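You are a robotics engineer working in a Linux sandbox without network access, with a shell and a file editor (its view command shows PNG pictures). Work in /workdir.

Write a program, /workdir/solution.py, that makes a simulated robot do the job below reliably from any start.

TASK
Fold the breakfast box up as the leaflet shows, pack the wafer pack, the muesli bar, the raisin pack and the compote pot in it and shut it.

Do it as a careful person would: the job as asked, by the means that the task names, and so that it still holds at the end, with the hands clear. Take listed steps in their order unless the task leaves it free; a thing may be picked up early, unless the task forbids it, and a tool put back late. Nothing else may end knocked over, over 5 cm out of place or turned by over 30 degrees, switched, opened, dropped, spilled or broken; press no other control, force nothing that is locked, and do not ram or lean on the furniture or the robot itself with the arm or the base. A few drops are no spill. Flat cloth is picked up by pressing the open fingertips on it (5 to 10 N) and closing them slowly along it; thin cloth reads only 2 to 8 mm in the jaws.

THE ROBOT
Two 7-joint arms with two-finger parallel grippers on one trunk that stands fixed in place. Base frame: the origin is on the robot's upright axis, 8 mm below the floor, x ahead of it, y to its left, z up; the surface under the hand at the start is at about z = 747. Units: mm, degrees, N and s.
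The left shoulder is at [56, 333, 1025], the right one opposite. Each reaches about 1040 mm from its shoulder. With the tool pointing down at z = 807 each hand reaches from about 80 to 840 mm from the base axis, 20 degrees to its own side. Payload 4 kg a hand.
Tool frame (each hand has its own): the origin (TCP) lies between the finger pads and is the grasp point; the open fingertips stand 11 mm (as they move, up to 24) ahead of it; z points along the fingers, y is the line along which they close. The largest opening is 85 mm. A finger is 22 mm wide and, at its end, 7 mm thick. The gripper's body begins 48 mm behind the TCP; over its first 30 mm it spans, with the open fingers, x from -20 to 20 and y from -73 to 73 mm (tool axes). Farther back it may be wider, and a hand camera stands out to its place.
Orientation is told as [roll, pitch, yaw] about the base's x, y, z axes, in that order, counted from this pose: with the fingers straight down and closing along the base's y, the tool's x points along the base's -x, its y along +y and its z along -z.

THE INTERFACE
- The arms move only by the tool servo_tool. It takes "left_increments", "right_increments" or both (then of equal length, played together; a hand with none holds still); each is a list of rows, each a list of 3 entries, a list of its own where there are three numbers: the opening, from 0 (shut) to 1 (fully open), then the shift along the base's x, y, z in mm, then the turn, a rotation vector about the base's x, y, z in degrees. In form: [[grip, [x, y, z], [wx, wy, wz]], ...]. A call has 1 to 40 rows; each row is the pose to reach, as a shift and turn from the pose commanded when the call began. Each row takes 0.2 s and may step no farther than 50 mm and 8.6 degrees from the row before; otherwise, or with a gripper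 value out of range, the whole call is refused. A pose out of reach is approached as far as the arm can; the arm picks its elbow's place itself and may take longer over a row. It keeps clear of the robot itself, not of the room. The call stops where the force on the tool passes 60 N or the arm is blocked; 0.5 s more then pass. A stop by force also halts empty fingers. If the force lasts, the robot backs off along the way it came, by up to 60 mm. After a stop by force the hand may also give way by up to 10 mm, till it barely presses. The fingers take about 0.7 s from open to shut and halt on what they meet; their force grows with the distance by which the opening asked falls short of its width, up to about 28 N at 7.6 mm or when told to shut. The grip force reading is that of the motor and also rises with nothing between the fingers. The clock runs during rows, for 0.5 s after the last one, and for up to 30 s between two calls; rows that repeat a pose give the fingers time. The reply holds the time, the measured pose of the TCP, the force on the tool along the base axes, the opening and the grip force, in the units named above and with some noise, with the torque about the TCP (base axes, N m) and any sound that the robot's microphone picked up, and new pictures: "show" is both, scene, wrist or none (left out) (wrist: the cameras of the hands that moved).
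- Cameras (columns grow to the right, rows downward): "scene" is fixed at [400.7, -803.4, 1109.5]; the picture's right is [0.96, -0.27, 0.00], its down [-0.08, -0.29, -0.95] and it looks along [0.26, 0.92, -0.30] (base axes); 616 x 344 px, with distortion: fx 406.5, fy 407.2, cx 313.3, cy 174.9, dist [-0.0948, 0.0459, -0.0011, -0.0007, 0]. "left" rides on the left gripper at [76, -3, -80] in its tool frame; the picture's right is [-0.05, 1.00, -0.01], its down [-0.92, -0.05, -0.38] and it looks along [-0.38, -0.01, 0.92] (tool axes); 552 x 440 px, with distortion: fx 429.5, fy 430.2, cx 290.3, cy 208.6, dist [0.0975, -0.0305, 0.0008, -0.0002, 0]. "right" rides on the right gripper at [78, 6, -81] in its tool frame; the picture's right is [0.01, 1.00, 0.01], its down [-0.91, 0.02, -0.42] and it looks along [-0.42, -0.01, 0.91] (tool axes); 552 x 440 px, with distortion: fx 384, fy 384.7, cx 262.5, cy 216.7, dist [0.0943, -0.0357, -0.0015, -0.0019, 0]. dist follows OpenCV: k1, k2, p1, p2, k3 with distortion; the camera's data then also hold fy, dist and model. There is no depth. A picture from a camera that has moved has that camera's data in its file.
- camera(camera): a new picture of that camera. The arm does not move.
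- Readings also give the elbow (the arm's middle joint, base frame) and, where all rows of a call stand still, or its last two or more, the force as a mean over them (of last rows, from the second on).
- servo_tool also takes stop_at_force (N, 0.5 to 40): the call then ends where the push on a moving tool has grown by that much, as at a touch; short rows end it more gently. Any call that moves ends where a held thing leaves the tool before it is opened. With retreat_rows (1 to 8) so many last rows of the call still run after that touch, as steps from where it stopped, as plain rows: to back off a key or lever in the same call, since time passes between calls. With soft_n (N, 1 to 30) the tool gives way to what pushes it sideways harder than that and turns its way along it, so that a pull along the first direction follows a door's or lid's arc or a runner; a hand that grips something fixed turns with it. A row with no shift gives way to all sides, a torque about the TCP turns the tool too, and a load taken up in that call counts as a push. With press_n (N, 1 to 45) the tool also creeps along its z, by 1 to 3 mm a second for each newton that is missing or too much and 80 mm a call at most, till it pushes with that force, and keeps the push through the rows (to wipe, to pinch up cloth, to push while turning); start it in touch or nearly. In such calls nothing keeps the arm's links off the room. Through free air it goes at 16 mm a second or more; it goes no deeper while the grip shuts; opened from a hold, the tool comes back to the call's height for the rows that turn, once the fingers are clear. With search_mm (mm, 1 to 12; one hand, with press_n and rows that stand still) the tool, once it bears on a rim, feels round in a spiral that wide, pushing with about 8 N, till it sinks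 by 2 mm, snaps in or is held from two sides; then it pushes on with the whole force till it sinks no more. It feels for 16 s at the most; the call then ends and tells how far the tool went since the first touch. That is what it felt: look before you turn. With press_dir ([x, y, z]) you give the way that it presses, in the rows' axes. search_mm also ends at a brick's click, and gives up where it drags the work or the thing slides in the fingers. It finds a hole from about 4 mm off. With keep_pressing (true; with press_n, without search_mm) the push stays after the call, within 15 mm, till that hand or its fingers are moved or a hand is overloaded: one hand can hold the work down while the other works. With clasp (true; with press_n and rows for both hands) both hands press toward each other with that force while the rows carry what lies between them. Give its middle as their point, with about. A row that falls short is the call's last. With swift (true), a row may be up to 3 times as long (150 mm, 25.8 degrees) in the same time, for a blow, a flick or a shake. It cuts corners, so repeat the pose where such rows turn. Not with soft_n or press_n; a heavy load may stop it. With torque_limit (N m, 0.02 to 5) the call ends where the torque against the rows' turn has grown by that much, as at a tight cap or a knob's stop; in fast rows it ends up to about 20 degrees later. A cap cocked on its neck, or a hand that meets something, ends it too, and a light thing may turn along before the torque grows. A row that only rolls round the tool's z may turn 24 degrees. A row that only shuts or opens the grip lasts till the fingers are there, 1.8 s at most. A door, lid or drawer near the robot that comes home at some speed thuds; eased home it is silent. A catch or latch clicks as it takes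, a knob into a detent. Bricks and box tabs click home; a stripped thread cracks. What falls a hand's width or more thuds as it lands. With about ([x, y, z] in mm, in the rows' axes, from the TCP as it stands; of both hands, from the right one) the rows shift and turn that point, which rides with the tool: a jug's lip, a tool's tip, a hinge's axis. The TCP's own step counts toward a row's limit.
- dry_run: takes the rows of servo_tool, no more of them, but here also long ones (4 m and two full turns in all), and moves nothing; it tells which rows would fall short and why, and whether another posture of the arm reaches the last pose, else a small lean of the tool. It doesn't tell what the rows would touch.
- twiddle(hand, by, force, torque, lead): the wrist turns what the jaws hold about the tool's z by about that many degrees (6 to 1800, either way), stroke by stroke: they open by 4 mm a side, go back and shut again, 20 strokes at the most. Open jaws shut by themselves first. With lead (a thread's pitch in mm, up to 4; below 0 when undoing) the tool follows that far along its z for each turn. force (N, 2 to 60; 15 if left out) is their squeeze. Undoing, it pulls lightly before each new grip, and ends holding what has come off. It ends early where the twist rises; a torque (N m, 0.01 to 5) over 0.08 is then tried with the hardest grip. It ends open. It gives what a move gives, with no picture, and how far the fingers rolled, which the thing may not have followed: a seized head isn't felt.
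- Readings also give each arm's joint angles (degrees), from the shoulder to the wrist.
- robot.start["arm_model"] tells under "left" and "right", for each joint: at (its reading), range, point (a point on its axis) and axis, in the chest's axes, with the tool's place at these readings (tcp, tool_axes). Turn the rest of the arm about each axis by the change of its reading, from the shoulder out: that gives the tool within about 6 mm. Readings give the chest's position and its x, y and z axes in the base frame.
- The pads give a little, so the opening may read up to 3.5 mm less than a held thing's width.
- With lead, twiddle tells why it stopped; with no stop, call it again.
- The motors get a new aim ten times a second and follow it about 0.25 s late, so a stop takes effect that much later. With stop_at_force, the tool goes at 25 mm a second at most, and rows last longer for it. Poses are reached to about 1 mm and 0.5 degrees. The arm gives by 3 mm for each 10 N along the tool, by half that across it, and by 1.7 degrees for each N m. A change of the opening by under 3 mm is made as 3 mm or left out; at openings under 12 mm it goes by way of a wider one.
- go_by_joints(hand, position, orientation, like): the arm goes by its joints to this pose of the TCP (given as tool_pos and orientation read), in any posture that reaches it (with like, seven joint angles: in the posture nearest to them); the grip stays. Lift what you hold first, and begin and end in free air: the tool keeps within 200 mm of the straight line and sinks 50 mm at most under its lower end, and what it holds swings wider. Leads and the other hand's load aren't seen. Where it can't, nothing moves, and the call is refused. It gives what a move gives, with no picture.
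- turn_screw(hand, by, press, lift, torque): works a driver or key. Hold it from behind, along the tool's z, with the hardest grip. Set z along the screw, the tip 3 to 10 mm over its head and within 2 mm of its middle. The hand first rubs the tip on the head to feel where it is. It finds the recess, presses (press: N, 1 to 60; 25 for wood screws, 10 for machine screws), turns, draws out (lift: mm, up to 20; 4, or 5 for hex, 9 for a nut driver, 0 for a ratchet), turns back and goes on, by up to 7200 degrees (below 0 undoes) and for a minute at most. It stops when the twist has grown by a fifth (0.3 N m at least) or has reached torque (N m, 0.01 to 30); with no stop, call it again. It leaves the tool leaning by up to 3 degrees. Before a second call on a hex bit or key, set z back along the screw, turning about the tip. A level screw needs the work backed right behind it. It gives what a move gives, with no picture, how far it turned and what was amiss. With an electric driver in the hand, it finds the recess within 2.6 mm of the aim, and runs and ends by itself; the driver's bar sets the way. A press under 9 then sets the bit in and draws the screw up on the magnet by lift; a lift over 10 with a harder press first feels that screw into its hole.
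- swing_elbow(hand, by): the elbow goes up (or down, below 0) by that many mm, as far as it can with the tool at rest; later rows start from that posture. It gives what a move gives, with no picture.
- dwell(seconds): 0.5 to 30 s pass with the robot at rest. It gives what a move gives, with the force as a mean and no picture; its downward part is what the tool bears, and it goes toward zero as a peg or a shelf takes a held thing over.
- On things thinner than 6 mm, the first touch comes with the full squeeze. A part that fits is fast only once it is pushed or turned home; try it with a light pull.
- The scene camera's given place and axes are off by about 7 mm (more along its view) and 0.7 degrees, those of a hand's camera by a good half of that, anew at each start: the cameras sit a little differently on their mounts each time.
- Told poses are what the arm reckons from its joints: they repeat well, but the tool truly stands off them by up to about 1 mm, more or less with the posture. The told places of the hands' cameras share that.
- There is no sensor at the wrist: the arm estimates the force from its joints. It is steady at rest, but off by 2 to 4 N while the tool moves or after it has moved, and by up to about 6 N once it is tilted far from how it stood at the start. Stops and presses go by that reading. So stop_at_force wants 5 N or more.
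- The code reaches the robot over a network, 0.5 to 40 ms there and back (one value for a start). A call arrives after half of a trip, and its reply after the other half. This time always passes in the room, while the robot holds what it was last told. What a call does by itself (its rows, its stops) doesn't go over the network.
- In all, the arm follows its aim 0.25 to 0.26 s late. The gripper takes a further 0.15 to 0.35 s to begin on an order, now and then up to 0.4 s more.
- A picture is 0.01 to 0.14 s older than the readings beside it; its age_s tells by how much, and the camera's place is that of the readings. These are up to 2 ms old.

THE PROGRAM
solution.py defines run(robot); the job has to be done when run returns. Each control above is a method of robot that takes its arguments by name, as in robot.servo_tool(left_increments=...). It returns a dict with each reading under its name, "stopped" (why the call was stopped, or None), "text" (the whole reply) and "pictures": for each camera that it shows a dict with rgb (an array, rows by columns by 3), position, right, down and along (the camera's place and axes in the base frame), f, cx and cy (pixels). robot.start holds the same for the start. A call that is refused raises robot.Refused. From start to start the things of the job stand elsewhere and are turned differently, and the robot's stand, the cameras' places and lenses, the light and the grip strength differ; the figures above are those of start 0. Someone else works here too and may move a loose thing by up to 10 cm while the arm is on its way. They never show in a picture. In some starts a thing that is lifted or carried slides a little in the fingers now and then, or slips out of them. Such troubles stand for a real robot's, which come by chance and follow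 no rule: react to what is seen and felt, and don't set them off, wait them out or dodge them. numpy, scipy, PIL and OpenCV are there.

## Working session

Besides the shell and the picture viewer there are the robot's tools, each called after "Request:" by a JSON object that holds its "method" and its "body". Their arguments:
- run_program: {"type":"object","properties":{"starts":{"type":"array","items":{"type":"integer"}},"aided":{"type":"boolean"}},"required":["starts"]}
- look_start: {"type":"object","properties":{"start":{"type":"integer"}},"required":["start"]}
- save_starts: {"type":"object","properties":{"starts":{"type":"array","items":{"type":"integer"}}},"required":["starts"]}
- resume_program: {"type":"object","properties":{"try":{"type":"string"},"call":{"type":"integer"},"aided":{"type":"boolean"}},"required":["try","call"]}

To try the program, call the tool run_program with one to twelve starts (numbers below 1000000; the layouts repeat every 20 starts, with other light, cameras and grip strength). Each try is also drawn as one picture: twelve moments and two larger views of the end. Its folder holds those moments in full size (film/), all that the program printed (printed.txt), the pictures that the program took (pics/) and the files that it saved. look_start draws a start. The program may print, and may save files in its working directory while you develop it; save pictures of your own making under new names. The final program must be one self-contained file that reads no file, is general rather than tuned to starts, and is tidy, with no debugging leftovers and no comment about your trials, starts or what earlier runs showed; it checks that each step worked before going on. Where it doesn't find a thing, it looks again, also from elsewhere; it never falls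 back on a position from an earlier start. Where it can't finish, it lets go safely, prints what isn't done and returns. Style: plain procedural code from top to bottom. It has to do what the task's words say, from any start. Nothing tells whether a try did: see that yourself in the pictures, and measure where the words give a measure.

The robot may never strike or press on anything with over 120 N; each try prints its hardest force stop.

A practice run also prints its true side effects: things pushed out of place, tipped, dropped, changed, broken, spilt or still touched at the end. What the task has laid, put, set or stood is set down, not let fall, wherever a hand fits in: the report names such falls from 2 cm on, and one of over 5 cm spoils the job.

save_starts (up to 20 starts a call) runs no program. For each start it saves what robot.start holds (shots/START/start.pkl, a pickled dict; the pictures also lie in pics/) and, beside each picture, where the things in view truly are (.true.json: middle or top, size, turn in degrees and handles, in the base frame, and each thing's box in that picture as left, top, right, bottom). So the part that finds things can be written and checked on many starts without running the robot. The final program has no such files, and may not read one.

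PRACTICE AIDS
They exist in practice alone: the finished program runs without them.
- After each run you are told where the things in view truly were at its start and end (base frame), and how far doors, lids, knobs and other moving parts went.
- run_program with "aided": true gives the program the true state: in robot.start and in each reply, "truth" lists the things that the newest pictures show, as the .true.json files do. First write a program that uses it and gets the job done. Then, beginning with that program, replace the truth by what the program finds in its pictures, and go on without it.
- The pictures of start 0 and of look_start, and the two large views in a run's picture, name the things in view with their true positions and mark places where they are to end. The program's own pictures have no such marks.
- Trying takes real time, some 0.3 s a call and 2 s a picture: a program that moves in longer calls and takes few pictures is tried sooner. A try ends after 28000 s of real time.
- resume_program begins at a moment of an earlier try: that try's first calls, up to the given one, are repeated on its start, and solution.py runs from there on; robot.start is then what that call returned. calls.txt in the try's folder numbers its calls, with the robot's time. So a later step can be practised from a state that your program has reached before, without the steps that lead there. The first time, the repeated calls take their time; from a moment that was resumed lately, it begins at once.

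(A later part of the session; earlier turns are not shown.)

Request:
{"method": "run_program", "body": {"starts": [320,321,322,323,324,325,326,327,328,329]}}

```text
start 320: the program ran to its end; ended at 947 s after 512 calls; force stops 0; side effects: none; picture: runs/082_start320/film.png
truly, at the start (base frame, mm): breakfast box middle [575.0, 158.0, 749.0], turned 160.0 degrees; wafer pack middle [576.0, 552.0, 759.0], turned 95.0 degrees; breakfast box inside top [575.0, 156.0, 750.0], turned 160.0 degrees; muesli bar middle [598.0, -304.0, 756.0], turned -143.0 degrees; raisin pack middle [443.0, 451.0, 757.0], turned -25.0 degrees; compote pot middle [802.0, -235.0, 760.0], turned 172.0 degrees; breakfast box right front ear middle [498.0, 306.0, 749.0], turned to -0.0 degrees (shut 90.0, open 0.0); breakfast box right side middle [459.0, 200.0, 749.0], turned to 0.0 degrees (shut 90.0, open 0.0); breakfast box lid flap middle [464.0, -147.0, 749.0], turned to 0.0 degrees (shut 90.0, open 0.0); breakfast box lid middle [499.0, -50.0, 749.0], turned to 0.0 degrees (shut 90.0, open 0.0); breakfast box right lid wing middle [392.0, -15.0, 749.0], turned to 0.0 degrees (shut 90.0, open 0.0); breakfast box front wall middle [614.0, 264.0, 749.0], turned to -0.0 degrees (shut 90.0, open 0.0); breakfast box wall top middle [624.0, 292.0, 749.0], turned to -0.0 degrees (shut 90.0, open 0.0); breakfast box inner wall middle [634.0, 320.0, 749.0], turned to -0.0 degrees (shut 90.0, open 0.0); breakfast box left lid wing middle [604.0, -92.0, 749.0], turned to 0.0 degrees (shut 90.0, open 0.0); breakfast box right back ear middle [421.0, 94.0, 749.0], turned to 0.0 degrees (shut 90.0, open 0.0)
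truly, at the end (base frame, mm): breakfast box middle [486.0, 111.0, 749.0], turned 180.0 degrees; short divider middle [614.0, -560.0, 771.0], turned 4.0 degrees; long divider middle [617.0, -599.0, 771.0], turned 4.0 degrees; short divider middle [619.0, -637.0, 771.0], turned 4.0 degrees; divider holder middle [619.0, -637.0, 755.0], turned -86.0 degrees; breakfast box wall top middle [487.0, 195.0, 802.0], turned to 88.4 degrees (shut 90.0, open 0.0); long divider middle [622.0, -676.0, 771.0], turned 4.0 degrees; breakfast box front wall middle [487.0, 198.0, 776.0], turned to 89.5 degrees (shut 90.0, open 0.0); breakfast box inner wall middle [486.0, 191.0, 776.0], turned to 90.9 degrees (shut 90.0, open 0.0); breakfast box lid flap middle [486.0, 186.0, 778.0], turned to 86.9 degrees (shut 90.0, open 0.0); short divider middle [625.0, -714.0, 771.0], turned 4.0 degrees; breakfast box lid middle [486.0, 104.0, 801.0], turned to 92.8 degrees (shut 90.0, open 0.0)
truly, parts that move: breakfast box right front ear turns from 90 (shut) to 0 (open) degrees: -0 at the start, -40.4 to 146.2 on the way, 89.6 at the end; breakfast box right side turns from 90 (shut) to 0 (open) degrees: 0 at the start, 0 to 149.9 on the way, 89.4 at the end; breakfast box lid flap turns from 90 (shut) to 0 (open) degrees: 0 at the start, 0 to 119.1 on the way, 86.9 at the end; breakfast box lid turns from 90 (shut) to 0 (open) degrees: 0 at the start, -1.1 to 92.8 on the way, 92.8 at the end; breakfast box right lid wing turns from 90 (shut) to 0 (open) degrees: 0 at the start, 0 to 164 on the way, 94.8 at the end; breakfast box front wall turns from 90 (shut) to 0 (open) degrees: -0 at the start, -0 to 91.1 on the way, 89.5 at the end; breakfast box wall top turns from 90 (shut) to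 0 (open) degrees: -0 at the start, -0.1 to 103.8 on the way, 88.4 at the end; breakfast box inner wall turns from 90 (shut) to 0 (open) degrees: -0 at the start, -0 to 103.2 on the way, 90.9 at the end
The box is folded, packed and shut.

start 321: the program ran to its end; ended at 1048 s after 619 calls; force stops 0; side effects: none; picture: runs/082_start321/film.png
truly, at the start (base frame, mm): breakfast box middle [554.0, 64.0, 745.0], turned 177.0 degrees; wafer pack middle [447.0, 438.0, 755.0], turned 170.0 degrees; breakfast box inside top [554.0, 62.0, 746.0], turned 177.0 degrees; muesli bar middle [472.0, 310.0, 753.0], turned 39.0 degrees; raisin pack middle [430.0, -298.0, 753.0], turned 115.0 degrees; compote pot middle [550.0, -362.0, 755.0], turned -54.0 degrees; breakfast box right lid wing middle [432.0, -156.0, 745.0], turned to 0.0 degrees (shut 90.0, open 0.0); breakfast box right back ear middle [426.0, -43.0, 745.0], turned to 0.0 degrees (shut 90.0, open 0.0); breakfast box lid middle [544.0, -157.0, 745.0], turned to 0.0 degrees (shut 90.0, open 0.0); breakfast box back wall middle [549.0, -49.0, 745.0], turned to -0.0 degrees (shut 90.0, open 0.0); breakfast box inner wall middle [562.0, 236.0, 745.0], turned to -0.0 degrees (shut 90.0, open 0.0); breakfast box right front ear middle [436.0, 182.0, 745.0], turned to -0.0 degrees (shut 90.0, open 0.0); breakfast box wall top middle [560.0, 207.0, 745.0], turned to -0.0 degrees (shut 90.0, open 0.0); breakfast box lid flap middle [540.0, -260.0, 745.0], turned to 0.0 degrees (shut 90.0, open 0.0); breakfast box front wall middle [559.0, 177.0, 745.0], turned to -0.0 degrees (shut 90.0, open 0.0); breakfast box right side middle [431.0, 69.0, 745.0], turned to 0.0 degrees (shut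 90.0, open 0.0)
truly, at the end (base frame, mm): breakfast box middle [469.0, 99.0, 745.0], turned -179.0 degrees; short divider middle [581.0, -534.0, 769.0], turned -3.0 degrees; long divider middle [579.0, -577.0, 769.0], turned -3.0 degrees; short divider middle [577.0, -620.0, 769.0], turned -3.0 degrees; divider holder middle [577.0, -620.0, 752.0], turned -93.0 degrees; long divider middle [575.0, -663.0, 769.0], turned -3.0 degrees; breakfast box wall top middle [468.0, 182.0, 798.0], turned to 88.9 degrees (shut 90.0, open 0.0); breakfast box front wall middle [467.0, 185.0, 772.0], turned to 89.5 degrees (shut 90.0, open 0.0); short divider middle [600.0, -749.0, 765.0], turned 7.0 degrees; breakfast box lid flap middle [468.0, 174.0, 775.0], turned to 87.0 degrees (shut 90.0, open 0.0)
truly, parts that move: breakfast box right lid wing turns from 90 (shut) to 0 (open) degrees: 0 at the start, 0 to 163.9 on the way, 94.6 at the end; breakfast box right back ear turns from 90 (shut) to 0 (open) degrees: 0 at the start, -33.5 to 146.3 on the way, 89.5 at the end; breakfast box lid turns from 90 (shut) to 0 (open) degrees: 0 at the start, -1.1 to 92.7 on the way, 92.7 at the end; breakfast box back wall turns from 90 (shut) to 0 (open) degrees: -0 at the start, -2.3 to 89.9 on the way, 87.7 at the end; breakfast box inner wall turns from 90 (shut) to 0 (open) degrees: -0 at the start, -0 to 108.4 on the way, 90.3 at the end; breakfast box right front ear turns from 90 (shut) to 0 (open) degrees: -0 at the start, -33.6 to 148.1 on the way, 89.6 at the end; breakfast box wall top turns from 90 (shut) to 0 (open) degrees: -0 at the start, -0.1 to 107.8 on the way, 88.9 at the end; breakfast box lid flap turns from 90 (shut) to 0 (open) degrees: 0 at the start,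 0 to 111 on the way, 87 at the end
The box is folded, packed and shut.

start 322: the program ran to its end; ended at 1014 s after 559 calls; force stops 0; side effects: none; picture: runs/082_start322/film.png
truly, at the start (base frame, mm): breakfast box middle [620.0, -56.0, 733.0], turned 1.0 degrees; wafer pack middle [460.0, 357.0, 743.0], turned 81.0 degrees; breakfast box inside top [620.0, -55.0, 735.0], turned 1.0 degrees; muesli bar middle [647.0, 379.0, 742.0], turned -144.0 degrees; raisin pack middle [463.0, -277.0, 741.0], turned 13.0 degrees; compote pot middle [804.0, -280.0, 743.0], turned -136.0 degrees; breakfast box left lid wing middle [502.0, 165.0, 733.0], turned to 0.0 degrees (shut 90.0, open 0.0); breakfast box lid middle [615.0, 165.0, 733.0], turned to 0.0 degrees (shut 90.0, open 0.0); breakfast box lid flap middle [613.0, 268.0, 733.0], turned to 0.0 degrees (shut 90.0, open 0.0); breakfast box left back ear middle [495.0, 53.0, 733.0], turned to 0.0 degrees (shut 90.0, open 0.0); breakfast box left front ear middle [500.0, -172.0, 733.0], turned to -0.0 degrees (shut 90.0, open 0.0); breakfast box back wall middle [618.0, 57.0, 733.0], turned to -0.0 degrees (shut 90.0, open 0.0); breakfast box left side middle [497.0, -59.0, 733.0], turned to 0.0 degrees (shut 90.0, open 0.0); breakfast box right lid wing middle [728.0, 171.0, 733.0], turned to 0.0 degrees (shut 90.0, open 0.0); breakfast box front wall middle [623.0, -170.0, 733.0], turned to -0.0 degrees (shut 90.0, open 0.0); breakfast box wall top middle [624.0, -200.0, 733.0], turned to -0.0 degrees (shut 90.0, open 0.0)
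truly, at the end (base frame, mm): breakfast box middle [503.0, -97.0, 733.0], turned -1.0 degrees; short divider middle [649.0, -655.0, 755.0], turned 7.0 degrees; breakfast box wall top middle [501.0, -180.0, 787.0], turned to 90.2 degrees (shut 90.0, open 0.0); long divider middle [653.0, -694.0, 755.0], turned 7.0 degrees; breakfast box front wall middle [501.0, -184.0, 760.0], turned to 89.5 degrees (shut 90.0, open 0.0); breakfast box inner wall middle [501.0, -176.0, 760.0], turned to 89.1 degrees (shut 90.0, open 0.0); breakfast box lid flap middle [501.0, -172.0, 763.0], turned to 86.9 degrees (shut 90.0, open 0.0); short divider middle [658.0, -733.0, 755.0], turned 7.0 degrees; divider holder middle [658.0, -733.0, 740.0], turned -83.0 degrees; long divider middle [662.0, -771.0, 755.0], turned 7.0 degrees
truly, parts that move: breakfast box left lid wing turns from 90 (shut) to 0 (open) degrees: 0 at the start, 0 to 164.5 on the way, 95 at the end; breakfast box lid turns from 90 (shut) to 0 (open) degrees: 0 at the start, -1 to 92.9 on the way, 92.9 at the end; breakfast box lid flap turns from 90 (shut) to 0 (open) degrees: 0 at the start, 0 to 117.2 on the way, 86.9 at the end; breakfast box left back ear turns from 90 (shut) to 0 (open) degrees: 0 at the start, -26.3 to 149.3 on the way, 89.5 at the end; breakfast box left front ear turns from 90 (shut) to 0 (open) degrees: -0 at the start, -26.3 to 146.7 on the way, 89.6 at the end; breakfast box back wall turns from 90 (shut) to 0 (open) degrees: -0 at the start, -2.3 to 90.5 on the way, 87.7 at the end; breakfast box left side turns from 90 (shut) to 0 (open) degrees: 0 at the start, 0 to 145.8 on the way, 89.4 at the end; breakfast box right lid wing turns from 90 (shut) to 0 (open) degrees: 0 at the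 start, 0 to 171.2 on the way, 98.3 at the end
The box is folded, packed and shut.

start 323: the program ran to its end; ended at 761 s after 386 calls; force stops 1, the hardest at 77 N; side effects: none; picture: runs/082_start323/film.png
truly, at the start (base frame, mm): breakfast box middle [610.0, 12.0, 738.0], turned 175.0 degrees; wafer pack middle [527.0, 334.0, 747.0], turned 56.0 degrees; breakfast box inside top [610.0, 10.0, 739.0], turned 175.0 degrees; muesli bar middle [707.0, 378.0, 746.0], turned -127.0 degrees; raisin pack middle [609.0, -487.0, 746.0], turned 120.0 degrees; compote pot middle [736.0, -391.0, 749.0], turned 65.0 degrees; breakfast box right front ear middle [498.0, 135.0, 738.0], turned to -0.0 degrees (shut 90.0, open 0.0); breakfast box inner wall middle [626.0, 183.0, 738.0], turned to -0.0 degrees (shut 90.0, open 0.0); breakfast box wall top middle [623.0, 154.0, 738.0], turned to -0.0 degrees (shut 90.0, open 0.0); breakfast box front wall middle [621.0, 124.0, 738.0], turned to -0.0 degrees (shut 90.0, open 0.0); breakfast box right side middle [487.0, 23.0, 738.0], turned to 0.0 degrees (shut 90.0, open 0.0); breakfast box right lid wing middle [477.0, -201.0, 738.0], turned to 0.0 degrees (shut 90.0, open 0.0); breakfast box lid middle [589.0, -209.0, 738.0], turned to 0.0 degrees (shut 90.0, open 0.0); breakfast box right back ear middle [477.0, -89.0, 738.0], turned to 0.0 degrees (shut 90.0, open 0.0); breakfast box back wall middle [599.0, -101.0, 738.0], turned to -0.0 degrees (shut 90.0, open 0.0); breakfast box lid flap middle [579.0, -312.0, 738.0], turned to 0.0 degrees (shut 90.0, open 0.0)
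truly, at the end (base frame, mm): breakfast box middle [540.0, 101.0, 738.0], turned -178.0 degrees; wafer pack middle [526.0, 486.0, 747.0], turned 0.0 degrees; breakfast box inside top [540.0, 99.0, 739.0], turned -178.0 degrees; muesli bar middle [703.0, 480.0, 746.0], turned 180.0 degrees; raisin pack middle [609.0, -487.0, 746.0], turned 120.0 degrees; compote pot middle [736.0, -391.0, 749.0], turned 65.0 degrees; short divider middle [578.0, -655.0, 760.0], turned -3.0 degrees; long divider middle [575.0, -694.0, 760.0], turned -3.0 degrees; short divider middle [573.0, -733.0, 760.0], turned -3.0 degrees; breakfast box lid flap middle [549.0, -213.0, 772.0], turned to 52.1 degrees (shut 90.0, open 0.0); breakfast box wall top middle [538.0, 185.0, 791.0], turned to 88.5 degrees (shut 90.0, open 0.0); divider holder middle [573.0, -733.0, 744.0], turned -93.0 degrees; breakfast box front wall middle [538.0, 188.0, 765.0], turned to 89.5 degrees (shut 90.0, open 0.0); long divider middle [571.0, -773.0, 760.0], turned -3.0 degrees; breakfast box inner wall middle [538.0, 181.0, 765.0], turned to 90.8 degrees (shut 90.0, open 0.0); breakfast box left front ear middle [605.0, 186.0, 765.0], turned to 89.6 degrees (shut 90.0, open 0.0)
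truly, parts that move: breakfast box right front ear turns from 90 (shut) to 0 (open) degrees: -0 at the start, -34.1 to 147.3 on the way, 89.6 at the end; breakfast box inner wall turns from 90 (shut) to 0 (open) degrees: -0 at the start, -0 to 108.3 on the way, 90.8 at the end; breakfast box wall top turns from 90 (shut) to 0 (open) degrees: -0 at the start, -0.1 to 103.1 on the way, 88.5 at the end; breakfast box front wall turns from 90 (shut) to 0 (open) degrees: -0 at the start, -0 to 90.6 on the way, 89.5 at the end; breakfast box right side turns from 90 (shut) to 0 (open) degrees: 0 at the start, 0 to 148.4 on the way, 89.8 at the end; breakfast box right lid wing turns from 90 (shut) to 0 (open) degrees: 0 at the start, 0 to 164.6 on the way, 95.2 at the end; breakfast box lid turns from 90 (shut) to 0 (open) degrees: 0 at the start, -1.3 to 127 on the way, 3.9 at the end; breakfast box right back ear turns from 90 (shut) to 0 (open) degrees: 0 at the start, -34.1 to 147 on the way, 83.1 at the end
Stopped: the lid wouldn't stay up. Not done: folding the lid's wings and flap, packing the food, shutting the box.

start 324: the program ran to its end; ended at 1074 s after 620 calls; force stops 0; side effects: none; picture: runs/082_start324/film.png
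truly, at the start (base frame, mm): breakfast box middle [564.0, 110.0, 734.0], turned -173.0 degrees; wafer pack middle [786.0, 323.0, 743.0], turned 166.0 degrees; breakfast box inside top [564.0, 109.0, 735.0], turned -173.0 degrees; muesli bar middle [497.0, 424.0, 742.0], turned 99.0 degrees; raisin pack middle [747.0, -250.0, 743.0], turned 143.0 degrees; compote pot middle [473.0, -277.0, 744.0], turned 95.0 degrees; breakfast box inner wall middle [542.0, 281.0, 734.0], turned to -0.0 degrees (shut 90.0, open 0.0); breakfast box wall top middle [546.0, 252.0, 734.0], turned to -0.0 degrees (shut 90.0, open 0.0); breakfast box front wall middle [550.0, 223.0, 734.0], turned to -0.0 degrees (shut 90.0, open 0.0); breakfast box left front ear middle [672.0, 237.0, 734.0], turned to -0.0 degrees (shut 90.0, open 0.0); breakfast box right front ear middle [428.0, 207.0, 734.0], turned to -0.0 degrees (shut 90.0, open 0.0); breakfast box left side middle [686.0, 126.0, 734.0], turned to 0.0 degrees (shut 90.0, open 0.0); breakfast box right side middle [442.0, 95.0, 734.0], turned to 0.0 degrees (shut 90.0, open 0.0); breakfast box right lid wing middle [480.0, -127.0, 734.0], turned to 0.0 degrees (shut 90.0, open 0.0); breakfast box right back ear middle [456.0, -17.0, 734.0], turned to 0.0 degrees (shut 90.0, open 0.0); breakfast box lid middle [591.0, -109.0, 734.0], turned to 0.0 degrees (shut 90.0, open 0.0)
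truly, at the end (base frame, mm): breakfast box middle [526.0, 102.0, 734.0], turned -177.0 degrees; short divider middle [646.0, -601.0, 755.0], turned 3.0 degrees; long divider middle [648.0, -638.0, 755.0], turned 3.0 degrees; short divider middle [650.0, -674.0, 755.0], turned 3.0 degrees; breakfast box wall top middle [522.0, 185.0, 787.0], turned to 84.5 degrees (shut 90.0, open 0.0); divider holder middle [650.0, -674.0, 740.0], turned -87.0 degrees; long divider middle [652.0, -711.0, 755.0], turned 3.0 degrees; breakfast box front wall middle [522.0, 188.0, 761.0], turned to 89.5 degrees (shut 90.0, open 0.0); breakfast box inner wall middle [522.0, 181.0, 762.0], turned to 94.7 degrees (shut 90.0, open 0.0); breakfast box lid flap middle [522.0, 177.0, 763.0], turned to 86.8 degrees (shut 90.0, open 0.0); breakfast box left front ear middle [589.0, 188.0, 761.0], turned to 89.6 degrees (shut 90.0, open 0.0); short divider middle [654.0, -748.0, 755.0], turned 3.0 degrees
truly, parts that move: breakfast box inner wall turns from 90 (shut) to 0 (open) degrees: -0 at the start, -0 to 108.8 on the way, 94.7 at the end; breakfast box wall top turns from 90 (shut) to 0 (open) degrees: -0 at the start, -0.1 to 103 on the way, 84.5 at the end; breakfast box front wall turns from 90 (shut) to 0 (open) degrees: -0 at the start, -0 to 90.9 on the way, 89.5 at the end; breakfast box left front ear turns from 90 (shut) to 0 (open) degrees: -0 at the start, -29.8 to 147.1 on the way, 89.6 at the end; breakfast box right front ear turns from 90 (shut) to 0 (open) degrees: -0 at the start, -34.9 to 146.7 on the way, 89.6 at the end; breakfast box left side turns from 90 (shut) to 0 (open) degrees: 0 at the start, 0 to 147.4 on the way, 89.4 at the end; breakfast box right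 side turns from 90 (shut) to 0 (open) degrees: 0 at the start, 0 to 148.6 on the way, 89.4 at the end; breakfast box right lid wing turns from 90 (shut) to 0 (open) degrees: 0 at the start, 0 to 165.5 on the way, 95.7 at the end
The box is folded, packed and shut.

start 325: the program ran to its end; ended at 1034 s after 577 calls; force stops 0; side effects: none; picture: runs/082_start325/film.png
truly, at the start (base frame, mm): breakfast box middle [601.0, 32.0, 744.0], turned 159.0 degrees; wafer pack middle [579.0, 322.0, 753.0], turned 95.0 degrees; breakfast box inside top [600.0, 31.0, 745.0], turned 159.0 degrees; muesli bar middle [743.0, 436.0, 751.0], turned 122.0 degrees; raisin pack middle [696.0, -392.0, 752.0], turned -64.0 degrees; compote pot middle [743.0, -196.0, 755.0], turned 85.0 degrees; breakfast box lid middle [522.0, -174.0, 744.0], turned to 0.0 degrees (shut 90.0, open 0.0); breakfast box right front ear middle [526.0, 181.0, 744.0], turned to -0.0 degrees (shut 90.0, open 0.0); breakfast box lid flap middle [485.0, -271.0, 744.0], turned to 0.0 degrees (shut 90.0, open 0.0); breakfast box right lid wing middle [415.0, -137.0, 744.0], turned to 0.0 degrees (shut 90.0, open 0.0); breakfast box back wall middle [560.0, -73.0, 744.0], turned to -0.0 degrees (shut 90.0, open 0.0); breakfast box left lid wing middle [626.0, -218.0, 744.0], turned to 0.0 degrees (shut 90.0, open 0.0); breakfast box inner wall middle [662.0, 193.0, 744.0], turned to -0.0 degrees (shut 90.0, open 0.0); breakfast box wall top middle [652.0, 166.0, 744.0], turned to -0.0 degrees (shut 90.0, open 0.0); breakfast box front wall middle [641.0, 138.0, 744.0], turned to -0.0 degrees (shut 90.0, open 0.0); breakfast box right back ear middle [446.0, -29.0, 744.0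], turned to 0.0 degrees (shut 90.0, open 0.0)
truly, at the end (base frame, mm): breakfast box middle [534.0, 103.0, 744.0], turned -179.0 degrees; breakfast box wall top middle [533.0, 186.0, 797.0], turned to 88.2 degrees (shut 90.0, open 0.0); breakfast box front wall middle [533.0, 189.0, 771.0], turned to 89.5 degrees (shut 90.0, open 0.0); breakfast box inner wall middle [533.0, 182.0, 771.0], turned to 91.0 degrees (shut 90.0, open 0.0); breakfast box lid flap middle [533.0, 178.0, 772.0], turned to 86.6 degrees (shut 90.0, open 0.0)
truly, parts that move: breakfast box lid turns from 90 (shut) to 0 (open) degrees: 0 at the start, -1 to 93.2 on the way, 93.2 at the end; breakfast box right front ear turns from 90 (shut) to 0 (open) degrees: -0 at the start, -30.4 to 144.3 on the way, 89.6 at the end; breakfast box lid flap turns from 90 (shut) to 0 (open) degrees: 0 at the start, 0 to 115.5 on the way, 86.6 at the end; breakfast box right lid wing turns from 90 (shut) to 0 (open) degrees: 0 at the start, 0 to 164.7 on the way, 94.8 at the end; breakfast box back wall turns from 90 (shut) to 0 (open) degrees: -0 at the start, -2.2 to 90.4 on the way, 87.7 at the end; breakfast box left lid wing turns from 90 (shut) to 0 (open) degrees: 0 at the start, 0 to 167.4 on the way, 96.2 at the end; breakfast box inner wall turns from 90 (shut) to 0 (open) degrees: -0 at the start, -0 to 108.9 on the way, 91 at the end; breakfast box wall top turns from 90 (shut) to 0 (open) degrees: -0 at the start, -0.1 to 103.8 on the way, 88.2 at the end
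The box is folded, packed and shut.

start 326: the program ran to its end; ended at 983 s after 536 calls; force stops 0; side effects: none; picture: runs/082_start326/film.png
truly, at the start (base frame, mm): breakfast box middle [523.0, -23.0, 733.0], turned -166.0 degrees; wafer pack middle [486.0, 345.0, 743.0], turned 139.0 degrees; breakfast box inside top [523.0, -25.0, 735.0], turned -166.0 degrees; muesli bar middle [717.0, 319.0, 740.0], turned -93.0 degrees; raisin pack middle [751.0, -417.0, 742.0], turned -19.0 degrees; compote pot middle [536.0, -438.0, 744.0], turned -125.0 degrees; breakfast box lid middle [575.0, -238.0, 733.0], turned to 0.0 degrees (shut 90.0, open 0.0); breakfast box lid flap middle [599.0, -339.0, 733.0], turned to 0.0 degrees (shut 90.0, open 0.0); breakfast box right lid wing middle [466.0, -268.0, 733.0], turned to 0.0 degrees (shut 90.0, open 0.0); breakfast box inner wall middle [482.0, 145.0, 733.0], turned to -0.0 degrees (shut 90.0, open 0.0); breakfast box left lid wing middle [685.0, -215.0, 733.0], turned to 0.0 degrees (shut 90.0, open 0.0); breakfast box wall top middle [489.0, 116.0, 733.0], turned to -0.0 degrees (shut 90.0, open 0.0); breakfast box back wall middle [550.0, -133.0, 733.0], turned to -0.0 degrees (shut 90.0, open 0.0); breakfast box front wall middle [496.0, 87.0, 733.0], turned to -0.0 degrees (shut 90.0, open 0.0); breakfast box left front ear middle [616.0, 115.0, 733.0], turned to -0.0 degrees (shut 90.0, open 0.0); breakfast box right back ear middle [430.0, -162.0, 733.0], turned to 0.0 degrees (shut 90.0, open 0.0)
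truly, at the end (base frame, mm): breakfast box middle [464.0, 92.0, 733.0], turned -177.0 degrees; short divider middle [481.0, -655.0, 755.0], turned -4.0 degrees; long divider middle [478.0, -694.0, 755.0], turned -4.0 degrees; short divider middle [475.0, -733.0, 755.0], turned -4.0 degrees; divider holder middle [475.0, -733.0, 739.0], turned -94.0 degrees; breakfast box wall top middle [459.0, 175.0, 786.0], turned to 87.9 degrees (shut 90.0, open 0.0); long divider middle [472.0, -771.0, 755.0], turned -4.0 degrees; breakfast box front wall middle [459.0, 179.0, 760.0], turned to 89.5 degrees (shut 90.0, open 0.0); breakfast box inner wall middle [459.0, 171.0, 760.0], turned to 91.4 degrees (shut 90.0, open 0.0); breakfast box lid flap middle [460.0, 167.0, 762.0], turned to 86.6 degrees (shut 90.0, open 0.0); short divider middle [469.0, -810.0, 755.0], turned -4.0 degrees
truly, parts that move: breakfast box lid turns from 90 (shut) to 0 (open) degrees: 0 at the start, -1.1 to 93.2 on the way, 93.2 at the end; breakfast box lid flap turns from 90 (shut) to 0 (open) degrees: 0 at the start, 0 to 109 on the way, 86.6 at the end; breakfast box right lid wing turns from 90 (shut) to 0 (open) degrees: 0 at the start, 0 to 163.8 on the way, 94.4 at the end; breakfast box inner wall turns from 90 (shut) to 0 (open) degrees: -0 at the start, -0 to 109 on the way, 91.4 at the end; breakfast box left lid wing turns from 90 (shut) to 0 (open) degrees: 0 at the start, 0 to 167 on the way, 95.9 at the end; breakfast box wall top turns from 90 (shut) to 0 (open) degrees: -0 at the start, -0.1 to 105.1 on the way, 87.9 at the end; breakfast box back wall turns from 90 (shut) to 0 (open) degrees: -0 at the start, -2.3 to 90.5 on the way, 87.7 at the end; breakfast box front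 wall turns from 90 (shut) to 0 (open) degrees: -0 at the start, -0 to 90.8 on the way, 89.5 at the end
The box is folded, packed and shut.

start 327: the program ran to its end; ended at 1049 s after 584 calls; force stops 0; side effects: none; picture: runs/082_start327/film.png
truly, at the start (base frame, mm): breakfast box middle [570.0, 115.0, 740.0], turned 145.0 degrees; wafer pack middle [710.0, 443.0, 749.0], turned 47.0 degrees; breakfast box inside top [569.0, 114.0, 741.0], turned 145.0 degrees; muesli bar middle [528.0, 461.0, 747.0], turned 162.0 degrees; raisin pack middle [525.0, -370.0, 748.0], turned -114.0 degrees; compote pot middle [546.0, -288.0, 751.0], turned 125.0 degrees; breakfast box right front ear middle [534.0, 278.0, 740.0], turned to -0.0 degrees (shut 90.0, open 0.0); breakfast box right side middle [469.0, 186.0, 740.0], turned to 0.0 degrees (shut 90.0, open 0.0); breakfast box front wall middle [635.0, 208.0, 740.0], turned to -0.0 degrees (shut 90.0, open 0.0); breakfast box wall top middle [652.0, 232.0, 740.0], turned to -0.0 degrees (shut 90.0, open 0.0); breakfast box right back ear middle [404.0, 94.0, 740.0], turned to 0.0 degrees (shut 90.0, open 0.0); breakfast box inner wall middle [669.0, 256.0, 740.0], turned to -0.0 degrees (shut 90.0, open 0.0); breakfast box lid middle [442.0, -66.0, 740.0], turned to -0.0 degrees (shut 90.0, open 0.0); breakfast box lid flap middle [383.0, -151.0, 740.0], turned to 0.0 degrees (shut 90.0, open 0.0); breakfast box left lid wing middle [533.0, -133.0, 740.0], turned to 0.0 degrees (shut 90.0, open 0.0); breakfast box back wall middle [505.0, 23.0, 740.0], turned to -0.0 degrees (shut 90.0, open 0.0)
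truly, at the end (base frame, mm): breakfast box middle [507.0, 99.0, 740.0], turned -178.0 degrees; short divider middle [576.0, -649.0, 761.0], turned -3.0 degrees; long divider middle [574.0, -687.0, 761.0], turned -3.0 degrees; short divider middle [573.0, -725.0, 761.0], turned -3.0 degrees; breakfast box wall top middle [503.0, 182.0, 793.0], turned to 89.1 degrees (shut 90.0, open 0.0); divider holder middle [573.0, -725.0, 746.0], turned -93.0 degrees; breakfast box front wall middle [503.0, 186.0, 766.0], turned to 89.5 degrees (shut 90.0, open 0.0); long divider middle [571.0, -763.0, 761.0], turned -3.0 degrees; breakfast box inner wall middle [503.0, 178.0, 767.0], turned to 90.2 degrees (shut 90.0, open 0.0); breakfast box lid flap middle [504.0, 174.0, 769.0], turned to 86.8 degrees (shut 90.0, open 0.0); short divider middle [569.0, -801.0, 761.0], turned -3.0 degrees
truly, parts that move: breakfast box right front ear turns from 90 (shut) to 0 (open) degrees: -0 at the start, -42.1 to 146.7 on the way, 89.6 at the end; breakfast box right side turns from 90 (shut) to 0 (open) degrees: 0 at the start, 0 to 150.3 on the way, 89.4 at the end; breakfast box front wall turns from 90 (shut) to 0 (open) degrees: -0 at the start, -0 to 91.1 on the way, 89.5 at the end; breakfast box wall top turns from 90 (shut) to 0 (open) degrees: -0 at the start, -0.1 to 105.7 on the way, 89.1 at the end; breakfast box right back ear turns from 90 (shut) to 0 (open) degrees: 0 at the start, -42 to 148.7 on the way, 89.5 at the end; breakfast box inner wall turns from 90 (shut) to 0 (open) degrees: -0 at the start, -0 to 107.8 on the way, 90.2 at the end; breakfast box lid turns from 90 (shut) to 0 (open) degrees: -0 at the start, -1.1 to 93 on the way, 93 at the end; breakfast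 box lid flap turns from 90 (shut) to 0 (open) degrees: 0 at the start, 0 to 114.1 on the way, 86.8 at the end
The box is folded, packed and shut.

start 328: the program ran to its end; ended at 1047 s after 590 calls; force stops 0; side effects: none; picture: runs/082_start328/film.png
truly, at the start (base frame, mm): breakfast box middle [460.0, 101.0, 739.0], turned 166.0 degrees; wafer pack middle [468.0, 392.0, 749.0], turned 146.0 degrees; breakfast box inside top [460.0, 99.0, 740.0], turned 166.0 degrees; muesli bar middle [542.0, -393.0, 747.0], turned 86.0 degrees; raisin pack middle [617.0, 295.0, 748.0], turned -25.0 degrees; compote pot middle [368.0, -450.0, 749.0], turned 131.0 degrees; breakfast box left lid wing middle [517.0, -144.0, 739.0], turned to 0.0 degrees (shut 90.0, open 0.0); breakfast box lid flap middle [383.0, -215.0, 739.0], turned to 0.0 degrees (shut 90.0, open 0.0); breakfast box wall top middle [494.0, 240.0, 739.0], turned to -0.0 degrees (shut 90.0, open 0.0); breakfast box inner wall middle [501.0, 268.0, 739.0], turned to -0.0 degrees (shut 90.0, open 0.0); breakfast box lid middle [408.0, -114.0, 739.0], turned to 0.0 degrees (shut 90.0, open 0.0); breakfast box front wall middle [487.0, 211.0, 739.0], turned to -0.0 degrees (shut 90.0, open 0.0); breakfast box right front ear middle [367.0, 239.0, 739.0], turned to -0.0 degrees (shut 90.0, open 0.0); breakfast box left front ear middle [606.0, 181.0, 739.0], turned to -0.0 degrees (shut 90.0, open 0.0); breakfast box left back ear middle [553.0, -38.0, 739.0], turned to 0.0 degrees (shut 90.0, open 0.0); breakfast box back wall middle [434.0, -9.0, 739.0], turned to -0.0 degrees (shut 90.0, open 0.0)
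truly, at the end (base frame, mm): breakfast box middle [460.0, 96.0, 739.0], turned -180.0 degrees; short divider middle [457.0, -635.0, 761.0], turned -2.0 degrees; long divider middle [440.0, -674.0, 761.0], turned -2.0 degrees; short divider middle [453.0, -713.0, 761.0], turned -2.0 degrees; divider holder middle [453.0, -713.0, 745.0], turned -92.0 degrees; long divider middle [437.0, -753.0, 761.0], turned -2.0 degrees; breakfast box wall top middle [460.0, 180.0, 792.0], turned to 90.2 degrees (shut 90.0, open 0.0); breakfast box front wall middle [460.0, 183.0, 765.0], turned to 89.5 degrees (shut 90.0, open 0.0); breakfast box inner wall middle [460.0, 176.0, 766.0], turned to 89.0 degrees (shut 90.0, open 0.0); short divider middle [435.0, -789.0, 761.0], turned -2.0 degrees; breakfast box lid flap middle [460.0, 172.0, 768.0], turned to 87.7 degrees (shut 90.0, open 0.0); breakfast box left front ear middle [527.0, 180.0, 766.0], turned to 89.6 degrees (shut 90.0, open 0.0)
truly, parts that move: breakfast box left lid wing turns from 90 (shut) to 0 (open) degrees: 0 at the start, 0 to 169 on the way, 97.8 at the end; breakfast box lid flap turns from 90 (shut) to 0 (open) degrees: 0 at the start, 0 to 117.6 on the way, 87.7 at the end; breakfast box wall top turns from 90 (shut) to 0 (open) degrees: -0 at the start, -0.2 to 108.1 on the way, 90.2 at the end; breakfast box inner wall turns from 90 (shut) to 0 (open) degrees: -0 at the start, -0 to 108.3 on the way, 89 at the end; breakfast box lid turns from 90 (shut) to 0 (open) degrees: 0 at the start, -1.1 to 92.2 on the way, 92.2 at the end; breakfast box front wall turns from 90 (shut) to 0 (open) degrees: -0 at the start, -0 to 90.9 on the way, 89.5 at the end; breakfast box right front ear turns from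 90 (shut) to 0 (open) degrees: -0 at the start, -41.6 to 148.3 on the way, 89.6 at the end; breakfast box left front ear turns from 90 (shut) to 0 (open) degrees: -0 at the start, -28.3 to 146 on the way, 89.6 at the end
The box is folded, packed and shut.

start 329: the program ran to its end; ended at 1046 s after 591 calls; force stops 0; side effects: none; picture: runs/082_start329/film.png
truly, at the start (base frame, mm): breakfast box middle [581.0, -32.0, 734.0], turned 171.0 degrees; wafer pack middle [525.0, -425.0, 744.0], turned 8.0 degrees; breakfast box inside top [580.0, -33.0, 735.0], turned 171.0 degrees; muesli bar middle [376.0, 203.0, 741.0], turned 89.0 degrees; raisin pack middle [657.0, 442.0, 743.0], turned 28.0 degrees; compote pot middle [362.0, -101.0, 743.0], turned 54.0 degrees; breakfast box lid middle [547.0, -250.0, 734.0], turned to 0.0 degrees (shut 90.0, open 0.0); breakfast box right lid wing middle [436.0, -237.0, 734.0], turned to 0.0 degrees (shut 90.0, open 0.0); breakfast box back wall middle [564.0, -144.0, 734.0], turned to -0.0 degrees (shut 90.0, open 0.0); breakfast box right back ear middle [442.0, -124.0, 734.0], turned to 0.0 degrees (shut 90.0, open 0.0); breakfast box right front ear middle [476.0, 98.0, 734.0], turned to -0.0 degrees (shut 90.0, open 0.0); breakfast box lid flap middle [532.0, -353.0, 734.0], turned to 0.0 degrees (shut 90.0, open 0.0); breakfast box inner wall middle [607.0, 139.0, 734.0], turned to -0.0 degrees (shut 90.0, open 0.0); breakfast box wall top middle [602.0, 110.0, 734.0], turned to -0.0 degrees (shut 90.0, open 0.0); breakfast box front wall middle [598.0, 80.0, 734.0], turned to -0.0 degrees (shut 90.0, open 0.0); breakfast box left lid wing middle [658.0, -271.0, 734.0], turned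 to 0.0 degrees (shut 90.0, open 0.0)
truly, at the end (base frame, mm): breakfast box middle [472.0, 94.0, 734.0], turned -179.0 degrees; short divider middle [603.0, -609.0, 757.0], turned -24.0 degrees; long divider middle [587.0, -646.0, 757.0], turned -24.0 degrees; short divider middle [570.0, -683.0, 757.0], turned -24.0 degrees; divider holder middle [570.0, -683.0, 741.0], turned -114.0 degrees; long divider middle [553.0, -721.0, 757.0], turned -24.0 degrees; breakfast box wall top middle [470.0, 177.0, 787.0], turned to 88.4 degrees (shut 90.0, open 0.0); breakfast box front wall middle [470.0, 181.0, 761.0], turned to 89.5 degrees (shut 90.0, open 0.0); breakfast box inner wall middle [470.0, 174.0, 761.0], turned to 90.8 degrees (shut 90.0, open 0.0); breakfast box lid flap middle [470.0, 170.0, 763.0], turned to 89.2 degrees (shut 90.0, open 0.0); breakfast box left front ear middle [538.0, 179.0, 761.0], turned to 89.6 degrees (shut 90.0, open 0.0)
truly, parts that move: breakfast box lid turns from 90 (shut) to 0 (open) degrees: 0 at the start, -1.1 to 91 on the way, 91 at the end; breakfast box right lid wing turns from 90 (shut) to 0 (open) degrees: 0 at the start, 0 to 165.1 on the way, 95.5 at the end; breakfast box back wall turns from 90 (shut) to 0 (open) degrees: -0 at the start, -2.4 to 90.5 on the way, 89.7 at the end; breakfast box right back ear turns from 90 (shut) to 0 (open) degrees: 0 at the start, -40.7 to 146.4 on the way, 89.6 at the end; breakfast box right front ear turns from 90 (shut) to 0 (open) degrees: -0 at the start, -40.8 to 145.8 on the way, 89.6 at the end; breakfast box lid flap turns from 90 (shut) to 0 (open) degrees: 0 at the start, 0 to 119.9 on the way, 89.2 at the end; breakfast box inner wall turns from 90 (shut) to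 0 (open) degrees: -0 at the start, -0 to 108.8 on the way, 90.8 at the end; breakfast box wall top turns from 90 (shut) to 0 (open) degrees: -0 at the start, -0.1 to 107.6 on the way, 88.4 at the end
The box is folded, packed and shut.
```

View /workdir/runs/082_start323/film.png

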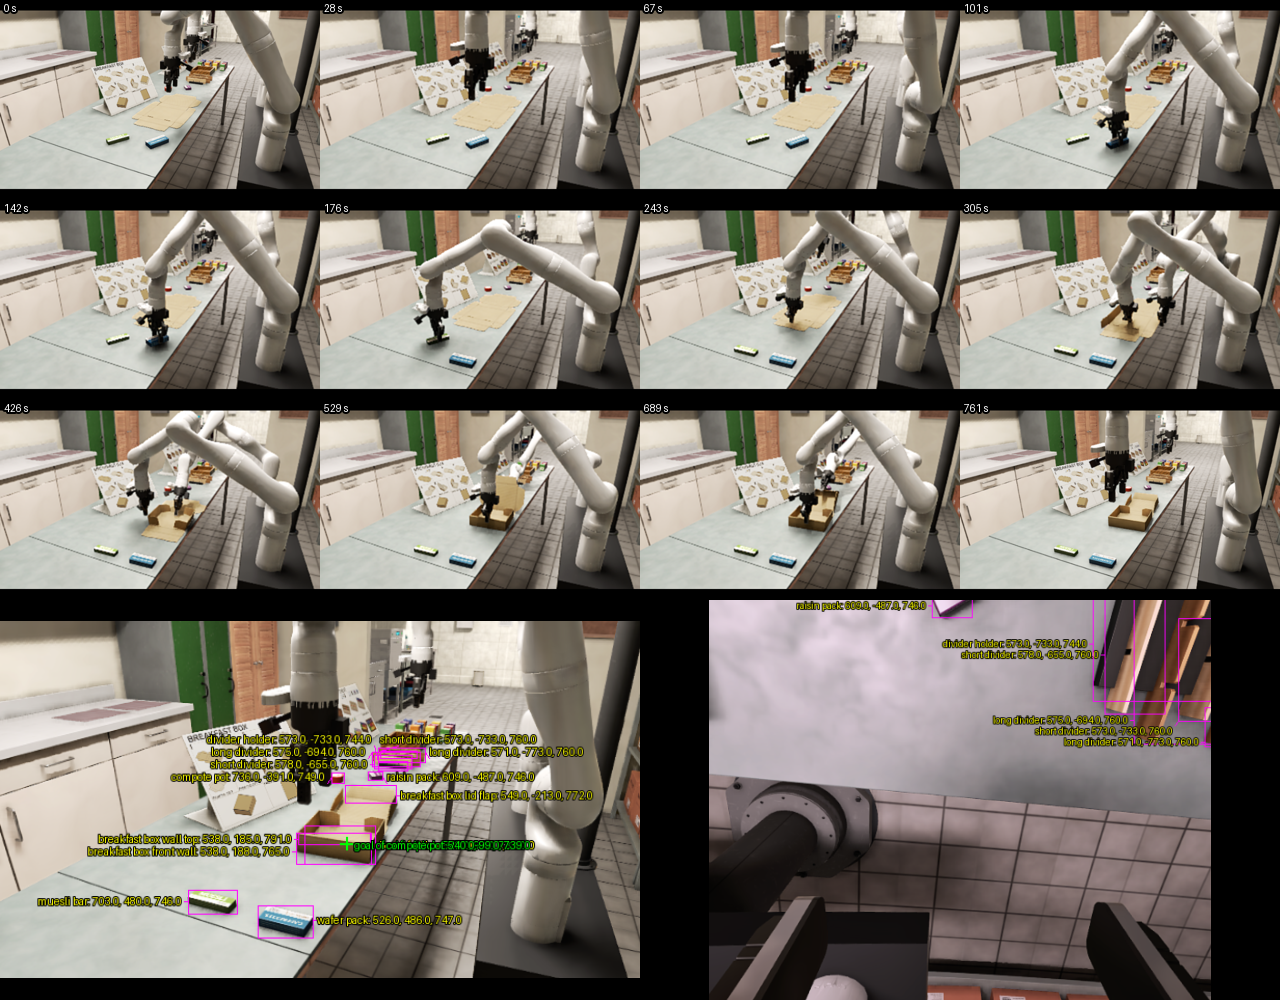

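```bash
cd /workdir && ls runs/082_start323 runs/082_start323/pics | tail -50; tail -130 runs/082_start323/calls.txt | cut -c1-200
```

```text
229_right.json
229_right.png
236_right.json
236_right.png
244_right.json
244_right.png
251_right.json
251_right.png
255_left.json
255_left.png
261_left.json
261_left.png
268_left.json
268_left.png
274_left.json
274_left.png
288_left.json
288_left.png
308_left.json
308_left.png
312_right.json
312_right.png
317_right.json
317_right.png
330_left.json
330_left.png
337_right.json
337_right.png
348_right.json
348_right.png
359_right.json
359_right.png
370_right.json
370_right.png
377_left.json
377_left.png
379_left.json
379_left.png
383_right.json
383_right.png
396_left.json
396_left.png
400_right.json
400_right.png
413_left.json
413_left.png
418_right.json
418_right.png
431_left.json
431_left.png
257 476.1 s servo_tool
258 477.9 s servo_tool
259 479.6 s servo_tool
260 482.5 s servo_tool
261 484.2 s servo_tool
262 486.1 s servo_tool
263 488.3 s servo_tool
264 489.4 s servo_tool
265 492.1 s servo_tool
266 492.1 s camera
267 493.3 s servo_tool
268 494.7 s servo_tool
269 497.5 s servo_tool
270 497.6 s camera
271 500.3 s servo_tool
272 502.5 s servo_tool
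273 504.6 s servo_tool
274 504.6 s camera
275 506.0 s servo_tool
276 510.9 s servo_tool
277 512.4 s servo_tool
278 515.3 s servo_tool
279 519.6 s servo_tool
280 525.2 s dwell
281 528.7 s servo_tool
282 532.0 s servo_tool
283 534.1 s servo_tool
284 535.2 s servo_tool
285 537.3 s servo_tool
286 537.3 s camera
287 539.6 s servo_tool
288 543.8 s servo_tool
289 544.5 s servo_tool
290 546.4 s servo_tool
291 547.8 s servo_tool
292 548.7 s servo_tool
293 548.7 s camera
294 552.7 s servo_tool
295 554.6 s servo_tool
296 557.2 s servo_tool
297 559.3 s servo_tool
298 560.3 s servo_tool
299 561.6 s servo_tool
300 562.7 s dwell
301 564.8 s servo_tool
302 567.9 s servo_tool
303 568.0 s camera
304 572.5 s servo_tool
305 574.6 s servo_tool
306 577.2 s servo_tool
307 579.3 s servo_tool
308 582.2 s servo_tool
309 583.3 s servo_tool
310 587.8 s dwell
311 590.0 s servo_tool
312 592.2 s servo_tool
313 592.3 s camera
314 596.3 s servo_tool
315 597.1 s servo_tool
316 599.1 s servo_tool
317 601.6 s servo_tool
318 603.8 s servo_tool
319 606.8 s servo_tool
320 607.8 s servo_tool
321 612.3 s dwell
322 614.4 s servo_tool
323 616.8 s servo_tool
324 616.8 s camera
325 619.1 s servo_tool
326 620.4 s servo_tool
327 621.1 s servo_tool
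328 624.5 s servo_tool
329 627.3 s servo_tool
330 627.4 s camera
331 628.6 s servo_tool
332 628.6 s camera
333 631.6 s servo_tool
334 633.8 s servo_tool
335 637.7 s servo_tool
336 637.7 s camera
337 639.1 s servo_tool
338 643.9 s servo_tool
339 645.2 s servo_tool
340 648.3 s servo_tool
341 653.4 s servo_tool
342 658.9 s dwell
343 662.4 s servo_tool
344 664.9 s servo_tool
345 666.9 s servo_tool
346 668.1 s servo_tool
347 670.2 s servo_tool
348 670.2 s camera
349 672.6 s servo_tool
350 674.8 s servo_tool
351 677.0 s servo_tool
352 677.1 s camera
353 678.5 s servo_tool
354 684.0 s servo_tool
355 686.1 s servo_tool
356 689.1 s servo_tool
357 693.5 s servo_tool
358 699.0 s dwell
359 701.7 s servo_tool
360 705.0 s servo_tool
361 706.9 s servo_tool
362 708.1 s servo_tool
363 710.0 s servo_tool
364 710.0 s camera
365 713.2 s servo_tool
366 715.3 s servo_tool
367 718.2 s servo_tool
368 719.0 s servo_tool
369 719.0 s camera
370 720.7 s servo_tool
371 725.5 s servo_tool
372 727.5 s servo_tool
373 730.5 s servo_tool
374 734.9 s servo_tool
375 740.5 s dwell
376 743.4 s servo_tool
377 746.6 s servo_tool
378 748.6 s servo_tool
379 749.7 s servo_tool
380 751.6 s servo_tool
381 751.7 s camera
382 753.2 s servo_tool
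383 754.8 s servo_tool
384 756.0 s servo_tool
385 757.6 s servo_tool
386 760.9 s servo_tool
```

```bash
cd /workdir && grep -n "^def \|^class " solution.py | tr '\n' ';' | cut -c1-6000; cat M
```

```text
49:def unit(v):;54:def rot(axis, degrees):;58:def told_pose(reply, hand):;63:def begin(robot):;70:def resync(hand):;74:def between(a, b, t):;79:def split_up(paths, step, turn):;94:def move(paths, step=30.0, turn=7.0, hold=0, carrying=False, **options):;121:def wait(seconds):;126:def tool_axes(z, x):;132:def tip_reach(opening):;137:def project(pic, points):;150:def arm_frames(hand, joints):;166:def jacobian(tcp, points, axes):;170:def solve_arm(hand, pose, seed):;187:def easy_posture(hand, pose):;199:def unwind(hand, pose):;209:def pushing(hand, pose, force):;222:def robot_balls(own):;238:def corrected(pic):;245:def prepared(pic, camera):;262:def take(camera):;266:def rays(pic, pixels):;273:def sample(image, pixels):;280:def level_grid(middle, half, cell, z):;285:def learn_table_tint(pics):;298:def tint(pic):;302:def learn_card_tint(pics):;311:def card_map(pic):;319:def set_box(x, y, yaw):;327:def world(points):;331:def in_box(points):;335:def folded(angles):;349:def draw_solids(shape, solids):;356:def outline_matches(pic, search):;375:def fit_box(pics, cameras=(), searches=(14, 6, 3), height=False):;406:def box_corners():;410:def rim_points(pic, names):;428:def measure(pic, name, least, most):;445:def search_box(pics, yaws):;470:def slopes_of(pic):;479:def contrast(pic, pixels, normals):;484:def to_map(points):;488:def over_table(pic, pixels):;497:def disc(radius):;502:def plain(pic):;508:def bare_beside(pics, grid, known):;519:def map_table(pics):;534:def near_edge(top):;549:def food_corners(name, place, floor=0.0):;559:def colour_map(pic, name):;566:def colour_spots(pics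, name):;580:def food_marks(name, scale):;591:def edge_field(pic, grid, cell):;600:def fit_food(pics, name, spot, reach=34, floor=0.0):;633:def lean(degrees):;638:def tips_at(point, z=-W, x=U, opening=0.0):;644:def corner_at(point, way, z=-W, x=U, opening=0.0):;652:def forced(hand, pose, force):;656:def jaws_at(end, v, w, tilt, opening, force=(0, 0, 0), finger=0):;663:def upright(yaw=0.0, pitch=0.0, roll=0.0):;668:def heading_of(pose):;672:def looking(hand, target, distance, axes):;678:def raised(pose, by, opening=None):;682:def shoulder(hand):;686:def in_reach(hand, pose):;690:def true_up(hand):;698:def travel(hand, pose, clear, **options):;709:def stand_back(*hands):;720:def look_round():;731:def look_from_behind(v, w):;740:def feel_table(hand):;750:def survey():;790:def spot_food(pics, name):;798:def close_up(name, place):;808:def find_food(name):;824:def obstacles(but):;835:def clearance(pose, points):;847:def choose_grasp(name, for_box, rolls=(0,)):;871:def pass_over(hand, pose, **options):;886:def squeeze(hand, name):;901:def grips(hand):;905:def grip_force(hand):;909:def still_there(hand, name):;921:def pick_up(name, for_box):;950:def moved_with(pose, origin, goal, turn):;956:def release(hand):;963:def set_down(name, hand, grasp, goal, heading, floor=0.0):;977:def footprint(box, rectangles):;986:def work_place():;998:def park(name):;1019:def put_by(hand):;1028:def make_room():;1040:def slide_blank():;1071:def look_at_box(end, v, *crease):;1102:def angle_of(name, least, most, end, v):;1107:def on_lid(angle):;1111:def rock_back():;1118:def hold(end, v, force, tilt=25):;1138:def lift_off(by):;1150:def keep_hold():;1158:def unhold(end, v):;1163:def mind_table_edge(point, margin):;1176:def raise_edge(hand, hinge, out, along, radius, x, push, lift, rest=0.0, shut=True):;1199:def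 crease(end, name, middle, along, x, wanted, seconds):;1227:def fold_ear(end, side):;1251:def fold_sides_and_ears():;1267:def right_sides():;1276:def raise_front_wall():;1294:def roll_front_wall():;1334:def fold_front_wall():;1342:def on_front_wall(tilt, opening, w=36):;1348:def take_front_wall():;1360:def leave_front_wall():;1366:def tilt_box(start, goal):;1370:def push_back_wall_up():;1383:def lid_is_up():;1391:def raise_lid():;1402:def stand_on_base():;1414:def fold_wings_and_flap():;1430:def see_packed(name):;1440:def shove(name, side):;1458:def draw_box_to(place):;1468:def draw_aside(name):;1482:def fetch(name):;1497:def pack(name, u, face, along):;1521:def pack_food():;1534:def tuck_lid_in():;1562:def stands_out(pic):;1570:def is_shut():;1579:def shut_lid():;1605:def let_go():;1615:def run(robot):;
#!/usr/bin/env python3
# M [-r run stage] [-t run call] [-u stage] [-w fn,fn] [-x] [-e x1] [--final]
import glob,base64,pickle,argparse,zlib
a=argparse.ArgumentParser(); a.add_argument('-r',nargs=2); a.add_argument('-t',nargs=2); a.add_argument('-u'); a.add_argument('-e'); a.add_argument('-w',default=''); a.add_argument('-x',action='store_true'); a.add_argument('--final',action='store_true'); a=a.parse_args()
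src='\n\n\n'.join(open(f'/workdir/dev/{f}.py').read().strip('\n') for f in ['core','see','j1','j2']+([] if a.final else ['shim'])+([a.e] if a.e else []))+'\n'
res=None
if a.r:
    d=glob.glob(f'/workdir/runs/{a.r[0]}')[0]; st=pickle.loads(zlib.decompress(open(f'{d}/state_{a.r[1]}.pkl','rb').read()))
    if a.t:
        with open(f'/workdir/runs/{a.t[0]}/takes.pkl','rb') as f:
            while True:
                try: t=pickle.load(f)
                except EOFError: break
                if t['call']>int(a.t[1]): break
        st.update(t['S']); st['calls']=int(a.t[1]); st['stale']=True
    res=(a.r[1],base64.b64encode(zlib.compress(pickle.dumps(st))).decode()); print('try',d.split('/')[-1],'call',st['calls'])
if not a.final: src+=f'RESUME={res!r}\nUNTIL={a.u!r}\nWATCH={[w for w in a.w.split(",") if w]!r}\nEXTRA={a.x}\n'
compile(src,'solution.py','exec'); open('/workdir/solution.py','w').write(src)
```

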